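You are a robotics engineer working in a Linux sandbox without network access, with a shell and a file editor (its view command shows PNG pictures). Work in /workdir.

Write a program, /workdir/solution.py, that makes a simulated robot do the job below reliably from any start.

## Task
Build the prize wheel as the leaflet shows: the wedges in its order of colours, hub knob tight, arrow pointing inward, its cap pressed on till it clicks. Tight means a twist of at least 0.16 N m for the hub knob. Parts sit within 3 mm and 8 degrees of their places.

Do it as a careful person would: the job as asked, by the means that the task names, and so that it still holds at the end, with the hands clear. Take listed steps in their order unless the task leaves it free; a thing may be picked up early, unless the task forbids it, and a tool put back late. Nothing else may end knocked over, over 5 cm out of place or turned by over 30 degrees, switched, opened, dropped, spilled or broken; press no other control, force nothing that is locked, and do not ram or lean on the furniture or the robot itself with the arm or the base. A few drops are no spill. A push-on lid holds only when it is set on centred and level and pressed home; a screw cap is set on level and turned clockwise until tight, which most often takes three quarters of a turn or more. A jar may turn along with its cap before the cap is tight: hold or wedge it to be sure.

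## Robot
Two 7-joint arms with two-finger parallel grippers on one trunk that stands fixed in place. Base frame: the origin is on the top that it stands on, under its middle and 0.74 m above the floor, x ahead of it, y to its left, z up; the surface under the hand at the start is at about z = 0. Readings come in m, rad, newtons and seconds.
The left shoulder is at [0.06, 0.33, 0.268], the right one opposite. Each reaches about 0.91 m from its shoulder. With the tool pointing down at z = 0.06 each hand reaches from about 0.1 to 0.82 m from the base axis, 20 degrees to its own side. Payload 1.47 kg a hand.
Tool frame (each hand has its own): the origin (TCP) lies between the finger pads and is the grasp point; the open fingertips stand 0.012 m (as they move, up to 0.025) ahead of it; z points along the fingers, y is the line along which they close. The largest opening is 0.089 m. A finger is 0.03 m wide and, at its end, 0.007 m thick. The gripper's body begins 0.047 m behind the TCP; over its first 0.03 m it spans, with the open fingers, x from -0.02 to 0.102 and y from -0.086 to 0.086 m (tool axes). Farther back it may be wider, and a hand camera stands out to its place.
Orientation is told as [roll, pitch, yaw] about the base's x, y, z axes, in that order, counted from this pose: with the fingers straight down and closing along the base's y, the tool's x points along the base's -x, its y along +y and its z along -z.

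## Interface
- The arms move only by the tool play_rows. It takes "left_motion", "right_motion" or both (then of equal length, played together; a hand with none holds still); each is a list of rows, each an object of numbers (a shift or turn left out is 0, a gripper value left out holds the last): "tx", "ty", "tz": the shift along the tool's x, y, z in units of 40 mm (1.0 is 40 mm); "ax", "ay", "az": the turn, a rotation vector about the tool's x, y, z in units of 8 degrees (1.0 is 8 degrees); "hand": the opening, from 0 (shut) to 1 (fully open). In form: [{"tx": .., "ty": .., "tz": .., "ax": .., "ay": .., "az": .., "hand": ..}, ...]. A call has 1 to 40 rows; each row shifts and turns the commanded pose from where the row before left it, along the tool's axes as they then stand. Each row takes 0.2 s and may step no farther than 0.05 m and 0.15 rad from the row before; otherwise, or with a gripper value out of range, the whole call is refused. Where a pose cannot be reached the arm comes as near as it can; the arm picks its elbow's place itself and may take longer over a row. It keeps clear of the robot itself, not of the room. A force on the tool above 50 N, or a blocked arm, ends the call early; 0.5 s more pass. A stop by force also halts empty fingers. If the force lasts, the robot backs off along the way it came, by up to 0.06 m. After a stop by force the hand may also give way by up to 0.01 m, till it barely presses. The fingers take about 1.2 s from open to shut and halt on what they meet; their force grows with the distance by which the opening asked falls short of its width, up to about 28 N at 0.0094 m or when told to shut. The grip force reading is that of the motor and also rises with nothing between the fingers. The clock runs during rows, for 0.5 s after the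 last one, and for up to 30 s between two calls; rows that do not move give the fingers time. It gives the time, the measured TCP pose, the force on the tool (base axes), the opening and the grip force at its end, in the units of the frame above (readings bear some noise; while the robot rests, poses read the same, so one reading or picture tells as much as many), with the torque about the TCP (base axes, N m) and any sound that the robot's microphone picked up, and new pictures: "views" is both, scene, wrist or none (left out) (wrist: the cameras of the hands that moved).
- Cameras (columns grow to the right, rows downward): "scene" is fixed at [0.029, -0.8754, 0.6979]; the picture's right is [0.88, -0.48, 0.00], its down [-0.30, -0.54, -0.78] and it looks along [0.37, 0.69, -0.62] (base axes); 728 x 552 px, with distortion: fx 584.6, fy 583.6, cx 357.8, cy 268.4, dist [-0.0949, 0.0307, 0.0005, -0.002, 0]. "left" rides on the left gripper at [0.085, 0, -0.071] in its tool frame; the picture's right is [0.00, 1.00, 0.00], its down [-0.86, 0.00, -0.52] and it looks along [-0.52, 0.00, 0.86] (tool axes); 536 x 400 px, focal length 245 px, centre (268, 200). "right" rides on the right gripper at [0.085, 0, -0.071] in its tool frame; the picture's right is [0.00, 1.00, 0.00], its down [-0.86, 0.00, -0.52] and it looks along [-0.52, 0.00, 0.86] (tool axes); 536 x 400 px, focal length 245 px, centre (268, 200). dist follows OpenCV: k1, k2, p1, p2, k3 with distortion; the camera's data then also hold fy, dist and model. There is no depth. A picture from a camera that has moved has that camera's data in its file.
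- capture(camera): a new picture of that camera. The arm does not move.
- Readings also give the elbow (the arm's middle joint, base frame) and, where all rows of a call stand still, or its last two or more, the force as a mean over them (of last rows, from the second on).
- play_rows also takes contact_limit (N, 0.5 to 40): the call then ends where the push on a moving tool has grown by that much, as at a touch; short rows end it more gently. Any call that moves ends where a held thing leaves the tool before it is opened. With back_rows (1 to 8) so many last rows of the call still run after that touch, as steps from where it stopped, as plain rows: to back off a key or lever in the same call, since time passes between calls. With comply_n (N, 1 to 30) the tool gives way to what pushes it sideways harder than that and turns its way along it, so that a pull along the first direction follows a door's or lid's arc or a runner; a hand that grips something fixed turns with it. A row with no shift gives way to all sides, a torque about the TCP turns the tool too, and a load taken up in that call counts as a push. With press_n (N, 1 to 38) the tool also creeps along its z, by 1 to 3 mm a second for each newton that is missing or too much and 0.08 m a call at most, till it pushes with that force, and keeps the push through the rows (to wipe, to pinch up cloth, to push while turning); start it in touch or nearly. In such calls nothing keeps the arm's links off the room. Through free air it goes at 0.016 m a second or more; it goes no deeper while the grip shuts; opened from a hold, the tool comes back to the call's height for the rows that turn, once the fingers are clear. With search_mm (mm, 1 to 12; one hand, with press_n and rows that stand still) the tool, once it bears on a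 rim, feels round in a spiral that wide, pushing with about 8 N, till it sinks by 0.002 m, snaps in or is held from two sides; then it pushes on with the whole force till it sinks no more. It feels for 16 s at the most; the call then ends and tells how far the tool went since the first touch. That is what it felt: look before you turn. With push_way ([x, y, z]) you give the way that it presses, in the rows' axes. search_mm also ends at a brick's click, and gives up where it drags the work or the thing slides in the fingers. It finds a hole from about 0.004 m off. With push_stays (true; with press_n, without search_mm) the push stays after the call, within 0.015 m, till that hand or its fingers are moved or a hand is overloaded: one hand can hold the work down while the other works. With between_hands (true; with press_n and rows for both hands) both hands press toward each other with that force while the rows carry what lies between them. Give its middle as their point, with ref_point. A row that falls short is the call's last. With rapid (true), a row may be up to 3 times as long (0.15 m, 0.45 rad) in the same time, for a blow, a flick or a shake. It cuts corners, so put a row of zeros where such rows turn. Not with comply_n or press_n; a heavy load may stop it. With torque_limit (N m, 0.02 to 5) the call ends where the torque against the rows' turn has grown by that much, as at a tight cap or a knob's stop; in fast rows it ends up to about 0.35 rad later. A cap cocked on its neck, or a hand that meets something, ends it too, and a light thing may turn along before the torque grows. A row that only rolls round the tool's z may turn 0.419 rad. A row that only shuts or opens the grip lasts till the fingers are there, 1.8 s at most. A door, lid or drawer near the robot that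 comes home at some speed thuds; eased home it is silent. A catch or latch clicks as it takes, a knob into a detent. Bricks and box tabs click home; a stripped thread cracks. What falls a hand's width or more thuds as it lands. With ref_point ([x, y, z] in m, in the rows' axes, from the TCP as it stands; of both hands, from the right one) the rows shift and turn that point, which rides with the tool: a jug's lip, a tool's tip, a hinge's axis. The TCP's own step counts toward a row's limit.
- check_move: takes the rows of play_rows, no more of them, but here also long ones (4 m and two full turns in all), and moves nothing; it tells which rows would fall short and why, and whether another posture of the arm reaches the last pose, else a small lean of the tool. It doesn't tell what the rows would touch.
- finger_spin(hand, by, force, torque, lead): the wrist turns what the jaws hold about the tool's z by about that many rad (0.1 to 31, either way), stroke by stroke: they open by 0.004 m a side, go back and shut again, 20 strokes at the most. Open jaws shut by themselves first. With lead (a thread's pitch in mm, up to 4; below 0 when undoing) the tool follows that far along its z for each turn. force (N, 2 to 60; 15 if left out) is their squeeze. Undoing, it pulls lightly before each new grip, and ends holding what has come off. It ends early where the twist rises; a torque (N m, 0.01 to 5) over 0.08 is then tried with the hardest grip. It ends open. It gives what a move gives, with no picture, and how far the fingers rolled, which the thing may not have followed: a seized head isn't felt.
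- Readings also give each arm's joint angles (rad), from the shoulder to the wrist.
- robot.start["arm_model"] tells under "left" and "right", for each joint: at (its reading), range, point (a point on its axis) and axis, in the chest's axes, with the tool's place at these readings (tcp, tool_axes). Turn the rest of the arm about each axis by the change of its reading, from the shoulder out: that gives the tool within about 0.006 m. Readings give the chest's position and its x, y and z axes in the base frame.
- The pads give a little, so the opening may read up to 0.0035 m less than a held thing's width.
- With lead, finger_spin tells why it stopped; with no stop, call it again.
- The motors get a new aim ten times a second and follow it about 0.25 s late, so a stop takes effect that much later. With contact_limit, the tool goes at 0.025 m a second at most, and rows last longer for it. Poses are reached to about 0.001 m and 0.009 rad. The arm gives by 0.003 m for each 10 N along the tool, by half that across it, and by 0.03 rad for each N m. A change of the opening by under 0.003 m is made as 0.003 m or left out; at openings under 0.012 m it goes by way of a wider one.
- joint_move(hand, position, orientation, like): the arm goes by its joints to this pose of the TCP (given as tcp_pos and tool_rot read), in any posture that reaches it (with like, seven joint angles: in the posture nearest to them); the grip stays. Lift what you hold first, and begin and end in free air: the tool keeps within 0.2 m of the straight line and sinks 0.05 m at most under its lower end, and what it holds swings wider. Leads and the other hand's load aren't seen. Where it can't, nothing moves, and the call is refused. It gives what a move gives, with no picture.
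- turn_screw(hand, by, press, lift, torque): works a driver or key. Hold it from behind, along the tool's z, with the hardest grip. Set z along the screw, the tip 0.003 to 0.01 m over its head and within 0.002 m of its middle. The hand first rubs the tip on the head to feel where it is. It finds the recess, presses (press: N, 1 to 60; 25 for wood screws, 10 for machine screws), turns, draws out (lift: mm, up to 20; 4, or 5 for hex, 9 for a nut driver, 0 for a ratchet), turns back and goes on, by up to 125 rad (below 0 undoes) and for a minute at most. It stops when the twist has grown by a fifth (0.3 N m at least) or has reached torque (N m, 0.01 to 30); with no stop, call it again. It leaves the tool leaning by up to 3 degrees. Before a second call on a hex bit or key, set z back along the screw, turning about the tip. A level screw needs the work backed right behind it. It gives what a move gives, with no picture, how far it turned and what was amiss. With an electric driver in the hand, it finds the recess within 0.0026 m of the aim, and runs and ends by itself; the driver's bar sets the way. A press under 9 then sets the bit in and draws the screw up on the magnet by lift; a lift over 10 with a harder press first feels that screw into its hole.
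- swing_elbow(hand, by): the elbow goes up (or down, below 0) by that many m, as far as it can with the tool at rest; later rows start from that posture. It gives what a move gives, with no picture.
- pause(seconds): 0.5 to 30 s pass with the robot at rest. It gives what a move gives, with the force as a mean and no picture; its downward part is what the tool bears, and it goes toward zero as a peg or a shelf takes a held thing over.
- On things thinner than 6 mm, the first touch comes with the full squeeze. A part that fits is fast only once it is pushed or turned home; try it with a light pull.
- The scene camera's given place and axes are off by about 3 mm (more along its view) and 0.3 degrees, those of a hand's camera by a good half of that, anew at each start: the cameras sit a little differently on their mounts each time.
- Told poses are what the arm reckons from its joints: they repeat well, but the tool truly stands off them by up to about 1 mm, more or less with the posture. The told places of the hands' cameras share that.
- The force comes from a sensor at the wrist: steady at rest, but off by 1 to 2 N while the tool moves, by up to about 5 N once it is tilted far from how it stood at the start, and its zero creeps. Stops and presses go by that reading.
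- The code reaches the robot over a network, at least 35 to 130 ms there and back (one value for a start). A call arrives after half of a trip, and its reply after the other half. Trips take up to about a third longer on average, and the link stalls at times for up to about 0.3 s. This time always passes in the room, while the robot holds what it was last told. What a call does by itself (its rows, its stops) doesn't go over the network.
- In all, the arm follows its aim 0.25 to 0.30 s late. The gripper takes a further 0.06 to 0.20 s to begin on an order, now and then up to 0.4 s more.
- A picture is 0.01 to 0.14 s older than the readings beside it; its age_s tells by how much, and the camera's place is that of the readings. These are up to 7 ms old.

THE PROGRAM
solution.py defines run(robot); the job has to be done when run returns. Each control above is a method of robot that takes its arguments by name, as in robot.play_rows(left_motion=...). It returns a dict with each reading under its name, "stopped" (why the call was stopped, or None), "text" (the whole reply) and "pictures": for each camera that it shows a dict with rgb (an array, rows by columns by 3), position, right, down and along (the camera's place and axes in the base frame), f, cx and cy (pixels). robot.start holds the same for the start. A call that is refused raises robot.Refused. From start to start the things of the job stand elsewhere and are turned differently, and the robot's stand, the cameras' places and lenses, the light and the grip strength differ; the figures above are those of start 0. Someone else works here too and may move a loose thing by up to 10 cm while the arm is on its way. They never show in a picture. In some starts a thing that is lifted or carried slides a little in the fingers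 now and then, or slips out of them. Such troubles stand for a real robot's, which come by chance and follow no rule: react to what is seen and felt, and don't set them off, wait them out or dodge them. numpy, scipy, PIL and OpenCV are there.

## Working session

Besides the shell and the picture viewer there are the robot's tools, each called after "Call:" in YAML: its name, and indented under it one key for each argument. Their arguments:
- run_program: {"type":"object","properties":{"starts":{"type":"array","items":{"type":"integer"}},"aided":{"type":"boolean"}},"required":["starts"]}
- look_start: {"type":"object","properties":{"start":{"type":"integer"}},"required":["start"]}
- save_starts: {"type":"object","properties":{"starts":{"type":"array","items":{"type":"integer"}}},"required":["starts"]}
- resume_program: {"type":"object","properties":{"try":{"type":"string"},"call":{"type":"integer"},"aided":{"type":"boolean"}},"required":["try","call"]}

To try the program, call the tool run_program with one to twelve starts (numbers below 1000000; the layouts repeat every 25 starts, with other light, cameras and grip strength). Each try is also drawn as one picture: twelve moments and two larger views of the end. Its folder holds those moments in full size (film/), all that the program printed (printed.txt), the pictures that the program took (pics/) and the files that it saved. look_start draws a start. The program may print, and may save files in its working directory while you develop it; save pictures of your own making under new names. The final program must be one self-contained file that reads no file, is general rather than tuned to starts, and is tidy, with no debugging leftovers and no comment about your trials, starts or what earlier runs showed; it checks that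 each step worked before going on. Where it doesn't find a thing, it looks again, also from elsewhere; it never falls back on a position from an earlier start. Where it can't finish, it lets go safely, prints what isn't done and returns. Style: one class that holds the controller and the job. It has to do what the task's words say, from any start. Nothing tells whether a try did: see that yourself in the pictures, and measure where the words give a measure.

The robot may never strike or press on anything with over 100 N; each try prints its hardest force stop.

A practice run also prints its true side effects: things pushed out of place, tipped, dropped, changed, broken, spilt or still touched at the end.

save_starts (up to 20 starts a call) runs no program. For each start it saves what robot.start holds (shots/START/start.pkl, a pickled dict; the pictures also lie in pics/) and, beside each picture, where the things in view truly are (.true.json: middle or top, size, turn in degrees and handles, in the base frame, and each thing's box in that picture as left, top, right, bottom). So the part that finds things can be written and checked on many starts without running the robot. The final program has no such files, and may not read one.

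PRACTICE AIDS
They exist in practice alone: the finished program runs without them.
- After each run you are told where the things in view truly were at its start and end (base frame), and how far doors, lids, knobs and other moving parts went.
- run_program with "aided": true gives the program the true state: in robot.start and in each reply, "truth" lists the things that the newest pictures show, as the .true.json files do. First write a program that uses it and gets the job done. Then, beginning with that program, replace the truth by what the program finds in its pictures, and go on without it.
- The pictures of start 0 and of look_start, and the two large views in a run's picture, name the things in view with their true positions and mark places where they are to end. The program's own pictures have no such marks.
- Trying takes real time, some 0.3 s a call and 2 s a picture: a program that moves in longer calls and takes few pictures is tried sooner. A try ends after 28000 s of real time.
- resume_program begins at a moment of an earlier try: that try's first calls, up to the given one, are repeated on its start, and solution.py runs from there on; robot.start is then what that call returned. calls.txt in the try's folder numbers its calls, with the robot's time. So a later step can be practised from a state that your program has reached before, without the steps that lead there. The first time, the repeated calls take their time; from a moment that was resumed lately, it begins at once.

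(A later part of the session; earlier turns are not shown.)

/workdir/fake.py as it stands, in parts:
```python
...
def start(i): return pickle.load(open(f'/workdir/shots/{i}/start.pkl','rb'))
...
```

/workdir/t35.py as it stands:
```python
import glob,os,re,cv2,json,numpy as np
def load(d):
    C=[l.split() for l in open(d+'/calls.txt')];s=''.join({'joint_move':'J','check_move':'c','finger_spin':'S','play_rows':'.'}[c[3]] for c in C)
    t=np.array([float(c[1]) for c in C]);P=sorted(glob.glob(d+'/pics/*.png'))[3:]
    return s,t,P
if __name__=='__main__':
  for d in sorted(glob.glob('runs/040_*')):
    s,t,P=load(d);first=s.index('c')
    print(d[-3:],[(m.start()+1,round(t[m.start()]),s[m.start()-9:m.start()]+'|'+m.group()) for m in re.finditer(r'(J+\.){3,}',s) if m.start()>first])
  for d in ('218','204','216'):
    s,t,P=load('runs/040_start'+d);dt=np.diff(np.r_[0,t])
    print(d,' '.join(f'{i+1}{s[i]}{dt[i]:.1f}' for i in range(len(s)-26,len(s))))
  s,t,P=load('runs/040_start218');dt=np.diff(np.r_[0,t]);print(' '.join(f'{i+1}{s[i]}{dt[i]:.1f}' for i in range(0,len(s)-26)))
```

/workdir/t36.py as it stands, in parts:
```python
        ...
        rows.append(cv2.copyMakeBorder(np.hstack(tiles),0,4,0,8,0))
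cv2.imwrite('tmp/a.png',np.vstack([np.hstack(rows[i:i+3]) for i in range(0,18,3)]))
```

Call:
resume_program:
  try: "040_start218"
  call: 42

```text
start 218: the program ran to its end; ended at 70 s after 1 calls; force stops 0; side effects: pw bearing is still touched; picture: runs/043_start218/film.png
truly, at the start (base frame, m): wheel base middle [0.415, 0.192, 0.042], turned 90.0 degrees; thrust bearing middle [0.192, -0.311, 0.006], turned -142.0 degrees; wheel disc middle [0.439, -0.072, 0.015], turned -83.0 degrees; teal wedge middle [0.155, 0.149, 0.013], turned -167.0 degrees; yellow wedge middle [0.272, 0.624, 0.013], turned 172.0 degrees; purple wedge middle [0.549, 0.479, 0.013], turned -177.0 degrees; red wedge middle [0.145, 0.501, 0.013], turned -21.0 degrees; teal wedge middle [0.549, 0.692, 0.013], turned -7.0 degrees; yellow wedge middle [0.299, 0.45, 0.013], turned -166.0 degrees; purple wedge middle [0.441, 0.524, 0.013], turned 179.0 degrees; red wedge middle [0.403, 0.651, 0.013], turned 44.0 degrees; keeper ring middle [0.203, 0.048, 0.006], turned 160.0 degrees; brass spacer middle [0.241, -0.173, 0.005], turned -152.0 degrees; pointer post middle [0.408, 0.37, 0.037], turned -77.0 degrees; pointer arrow middle [0.504, -0.332, 0.005], turned 41.0 degrees; hub knob middle [0.277, -0.293, 0.014], turned 91.0 degrees
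truly, at the end (base frame, m): wheel base middle [0.415, 0.192, 0.042], turned 90.0 degrees; wheel disc middle [0.439, -0.072, 0.015], turned -83.0 degrees; teal wedge middle [0.155, 0.149, 0.013], turned -167.0 degrees; yellow wedge middle [0.272, 0.624, 0.013], turned 172.0 degrees; purple wedge middle [0.549, 0.479, 0.013], turned -177.0 degrees; red wedge middle [0.145, 0.501, 0.013], turned -21.0 degrees; teal wedge middle [0.549, 0.692, 0.013], turned -7.0 degrees; yellow wedge middle [0.299, 0.45, 0.013], turned -166.0 degrees; purple wedge middle [0.441, 0.524, 0.013], turned 179.0 degrees; red wedge middle [0.403, 0.651, 0.013], turned 44.0 degrees; keeper ring middle [0.203, 0.048, 0.006], turned 160.0 degrees; brass spacer middle [0.241, -0.173, 0.005], turned -152.0 degrees; pointer post middle [0.408, 0.37, 0.037], turned -77.0 degrees; pointer arrow middle [0.504, -0.332, 0.005], turned 41.0 degrees; hub knob middle [0.277, -0.293, 0.014], turned 91.0 degrees; pointer cap middle [0.67, -0.098, 0.008], turned 132.0 degrees
before [0.4155, 0.191, 0.0571] [0.5, 0.7, 34.6] None
9.399999999999999 stopped in row 2 (left hand): the force on the tool changed by as much as was asked; the commanded pose now lies on the row's line, as far along as the tool got
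after [0.4154, 0.1902, 0.0573] [-2.8, 0.3, 4.7]
```

```bash
cd /workdir && cp final_v1.py solution.py && md5sum solution.py runs/040_start218/solution.py
```

```text
eb82861a4487b922e15a9c834b1dc7a5  solution.py
eb82861a4487b922e15a9c834b1dc7a5  runs/040_start218/solution.py
```

```bash
cd /workdir && cat > solution.py <<'E'
def run(robot):
    print(robot.start["stopped"])
    print({k: robot.start[k] for k in ("t", "left_tcp_pos", "left_force", "right_tcp_pos", "right_force", "right_gripper_width")})
    print([line for line in robot.start["text"].splitlines() if "heard" in line])
E
```

```text
(no output)
```

Call:
resume_program:
  try: "040_start218"
  call: 349

```text
start 218: the program ran to its end; ended at 734 s after 0 calls; force stops 0; side effects: none; picture: runs/044_start218/film.png
truly, at the start (base frame, m): wheel base middle [0.415, 0.192, 0.042], turned 90.0 degrees; thrust bearing middle [0.192, -0.311, 0.006], turned -142.0 degrees; wheel disc middle [0.439, -0.072, 0.015], turned -83.0 degrees; teal wedge middle [0.155, 0.149, 0.013], turned -167.0 degrees; yellow wedge middle [0.272, 0.624, 0.013], turned 172.0 degrees; purple wedge middle [0.549, 0.479, 0.013], turned -177.0 degrees; red wedge middle [0.145, 0.501, 0.013], turned -21.0 degrees; teal wedge middle [0.549, 0.692, 0.013], turned -7.0 degrees; yellow wedge middle [0.299, 0.45, 0.013], turned -166.0 degrees; purple wedge middle [0.441, 0.524, 0.013], turned 179.0 degrees; red wedge middle [0.403, 0.651, 0.013], turned 44.0 degrees; keeper ring middle [0.203, 0.048, 0.006], turned 160.0 degrees; brass spacer middle [0.241, -0.173, 0.005], turned -152.0 degrees; pointer post middle [0.408, 0.37, 0.037], turned -77.0 degrees; pointer arrow middle [0.504, -0.332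, 0.005], turned 41.0 degrees; hub knob middle [0.277, -0.293, 0.014], turned 91.0 degrees
truly, at the end (base frame, m): wheel base middle [0.415, 0.192, 0.042], turned 90.0 degrees; thrust bearing middle [0.415, 0.192, 0.026], turned -120.0 degrees; wheel disc middle [0.415, 0.192, 0.047], turned -47.0 degrees; teal wedge middle [0.414, 0.131, 0.051], turned -92.0 degrees; yellow wedge middle [0.457, 0.148, 0.051], turned -47.0 degrees; purple wedge middle [0.354, 0.194, 0.051], turned 180.0 degrees; red wedge middle [0.459, 0.234, 0.051], turned 44.0 degrees; teal wedge middle [0.417, 0.253, 0.051], turned 89.0 degrees; yellow wedge middle [0.373, 0.236, 0.051], turned 134.0 degrees; purple wedge middle [0.476, 0.191, 0.051], turned -2.0 degrees; red wedge middle [0.371, 0.151, 0.051], turned -137.0 degrees; keeper ring middle [0.416, 0.193, 0.052], turned -176.0 degrees; pointer arrow middle [0.33, 0.279, 0.075], turned 135.0 degrees; pointer cap middle [0.137, 0.338, 0.008], turned -168.0 degrees; leaflet middle [0.683, 0.18, 0.133], turned -90.0 degrees
None
{'t': 734.0, 'left_tcp_pos': [0.2469, 0.5653, 0.4502], 'left_force': [-0.4, 0.9, -0.1], 'right_tcp_pos': [0.3148, 0.2902, 0.118], 'right_force': [0.4, -0.3, 0.7], 'right_gripper_width': 0.0}
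[]
```

```bash
cd /workdir && cp final_v1.py solution.py && md5sum solution.py runs/040_start218/solution.py
```

```text
eb82861a4487b922e15a9c834b1dc7a5  solution.py
eb82861a4487b922e15a9c834b1dc7a5  runs/040_start218/solution.py
```

```bash
cd /workdir && md5sum solution.py runs/040_start202/solution.py && tail -4 solution.py
```

```text
eb82861a4487b922e15a9c834b1dc7a5  solution.py
eb82861a4487b922e15a9c834b1dc7a5  runs/040_start202/solution.py


def run(robot):
    PrizeWheel(robot).build()
```

Call:
run_program:
  starts: [217,220]

```text
start 217: the program ran to its end; ended at 745 s after 370 calls; force stops 0; side effects: none; picture: runs/045_start217/film.png
truly, at the start (base frame, m): wheel base middle [0.363, 0.085, 0.042], turned -90.0 degrees; thrust bearing middle [0.064, -0.141, 0.006], turned -79.0 degrees; wheel disc middle [0.397, -0.221, 0.015], turned -74.0 degrees; teal wedge middle [0.172, 0.269, 0.013], turned 39.0 degrees; yellow wedge middle [0.144, 0.483, 0.013], turned -83.0 degrees; purple wedge middle [0.347, 0.579, 0.013], turned -76.0 degrees; red wedge middle [0.135, 0.145, 0.013], turned 5.0 degrees; teal wedge middle [0.62, 0.498, 0.013], turned 166.0 degrees; yellow wedge middle [0.528, 0.383, 0.013], turned -75.0 degrees; purple wedge middle [0.316, 0.292, 0.013], turned -115.0 degrees; red wedge middle [0.402, 0.447, 0.013], turned 132.0 degrees; keeper ring middle [0.131, 0.042, 0.006], turned 130.0 degrees; brass spacer middle [0.181, -0.134, 0.005], turned 72.0 degrees; pointer post middle [0.523, 0.144, 0.037], turned -100.0 degrees; pointer arrow middle [0.54, -0.42, 0.005], turned 134.0 degrees; pointer cap middle [0.702, -0.219, 0.008], turned -88.0 degrees
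truly, at the end (base frame, m): wheel base middle [0.36, 0.088, 0.042], turned -90.0 degrees; wheel disc middle [0.361, 0.088, 0.047], turned -90.0 degrees; teal wedge middle [0.361, 0.149, 0.051], turned 90.0 degrees; yellow wedge middle [0.404, 0.045, 0.051], turned -45.0 degrees; purple wedge middle [0.3, 0.087, 0.051], turned -180.0 degrees; red wedge middle [0.404, 0.131, 0.051], turned 45.0 degrees; teal wedge middle [0.361, 0.027, 0.051], turned -90.0 degrees; yellow wedge middle [0.318, 0.13, 0.051], turned 135.0 degrees; purple wedge middle [0.422, 0.087, 0.051], turned 0.0 degrees; red wedge middle [0.317, 0.045, 0.051], turned -135.0 degrees; keeper ring middle [0.361, 0.088, 0.052], turned 130.0 degrees; brass spacer middle [0.36, 0.087, 0.067], turned 116.0 degrees; pointer post middle [0.461, -0.012, 0.057], turned -135.0 degrees; pointer arrow middle [0.447, 0.002, 0.077], turned -45.0 degrees; hub knob middle [0.36, 0.088, 0.087], turned -18.0 degrees; pointer cap middle [0.461, -0.012, 0.091], turned -45.0 degrees
The prize wheel is built.

start 220: the program ran to its end; ended at 714 s after 344 calls; force stops 0; side effects: none; picture: runs/045_start220/film.png
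truly, at the start (base frame, m): wheel base middle [0.366, 0.089, 0.042], turned -89.0 degrees; thrust bearing middle [0.202, -0.117, 0.006], turned 169.0 degrees; wheel disc middle [0.428, -0.19, 0.015], turned -79.0 degrees; teal wedge middle [0.376, 0.278, 0.013], turned 3.0 degrees; yellow wedge middle [0.091, 0.474, 0.013], turned -38.0 degrees; purple wedge middle [0.594, 0.381, 0.013], turned -138.0 degrees; red wedge middle [0.257, 0.391, 0.013], turned 175.0 degrees; teal wedge middle [0.551, 0.505, 0.013], turned -9.0 degrees; yellow wedge middle [0.163, 0.221, 0.013], turned 43.0 degrees; purple wedge middle [0.437, 0.415, 0.013], turned -165.0 degrees; red wedge middle [0.313, 0.608, 0.013], turned 142.0 degrees; keeper ring middle [0.363, -0.442, 0.006], turned 28.0 degrees; brass spacer middle [0.058, -0.149, 0.005], turned 144.0 degrees; pointer post middle [0.451, 0.331, 0.037], turned -79.0 degrees; pointer arrow middle [0.199, -0.334, 0.005], turned 54.0 degrees; hub knob middle [0.476, -0.381, 0.014], turned 129.0 degrees
truly, at the end (base frame, m): wheel base middle [0.366, 0.089, 0.042], turned -89.0 degrees; wheel disc middle [0.366, 0.088, 0.047], turned -89.0 degrees; teal wedge middle [0.368, 0.028, 0.051], turned -89.0 degrees; yellow wedge middle [0.322, 0.131, 0.051], turned 136.0 degrees; purple wedge middle [0.427, 0.09, 0.051], turned 1.0 degrees; red wedge middle [0.325, 0.044, 0.051], turned -134.0 degrees; teal wedge middle [0.365, 0.149, 0.051], turned 91.0 degrees; yellow wedge middle [0.41, 0.046, 0.051], turned -44.0 degrees; purple wedge middle [0.306, 0.087, 0.051], turned -179.0 degrees; red wedge middle [0.408, 0.132, 0.051], turned 46.0 degrees; keeper ring middle [0.367, 0.089, 0.052], turned 74.0 degrees; brass spacer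 middle [0.366, 0.088, 0.067], turned 167.0 degrees; pointer post middle [0.468, -0.01, 0.057], turned -134.0 degrees; pointer arrow middle [0.453, 0.004, 0.077], turned -44.0 degrees; hub knob middle [0.366, 0.089, 0.087], turned -134.0 degrees; pointer cap middle [0.468, -0.01, 0.091], turned 46.0 degrees
The prize wheel is built.
```

```bash
cd /workdir && md5sum solution.py runs/045_start220/solution.py && python3 - <<'E'
from t35 import *
for d in ('217','220'):
    s,t,P=load('runs/045_start'+d);print(d,[m.start()+1 for m in re.finditer(r'(J+\.){3,}',s) if m.start()>s.index('c')])
cv2.imwrite('tmp/a.png',np.vstack([cv2.imread(f'runs/045_start{d}/film.png')[600:] for d in ('217','220')]))
E
```

```text
eb82861a4487b922e15a9c834b1dc7a5  solution.py
eb82861a4487b922e15a9c834b1dc7a5  runs/045_start220/solution.py
217 []
220 []
```

View /workdir/tmp/a.png

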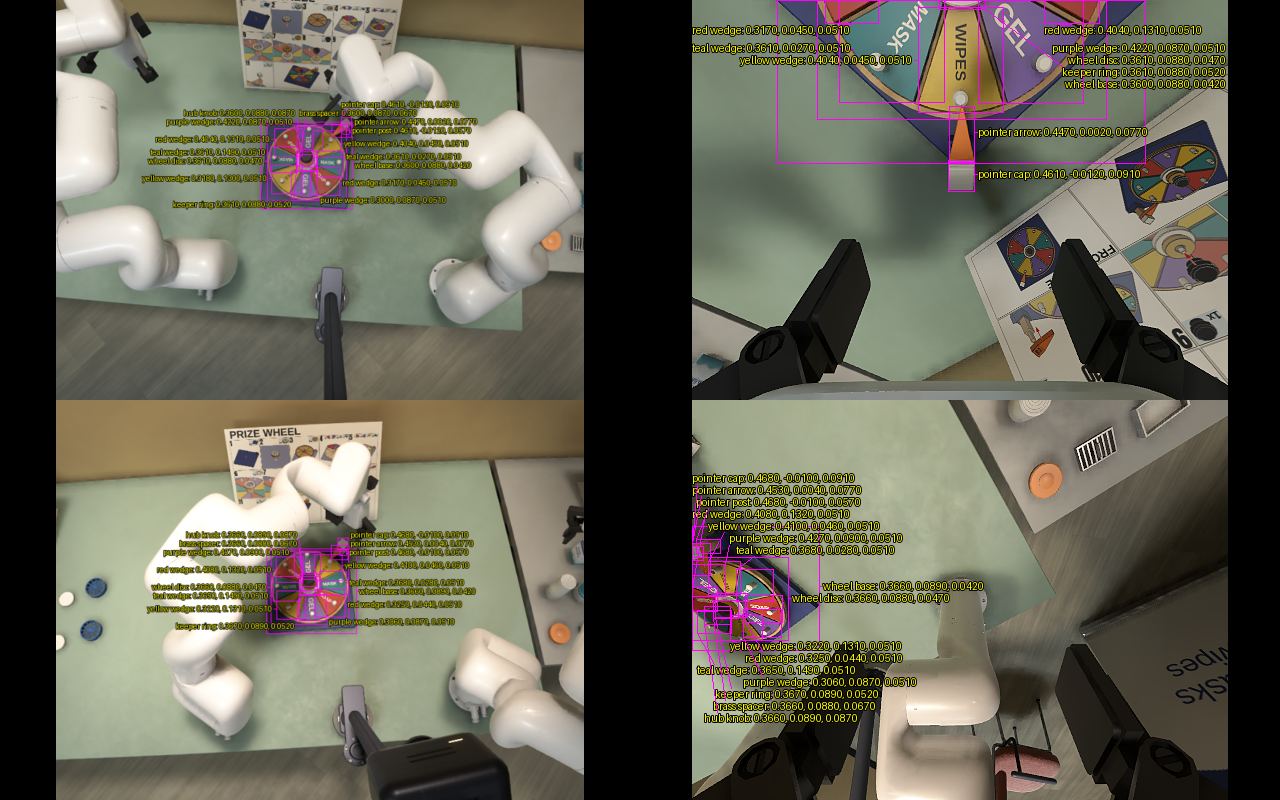

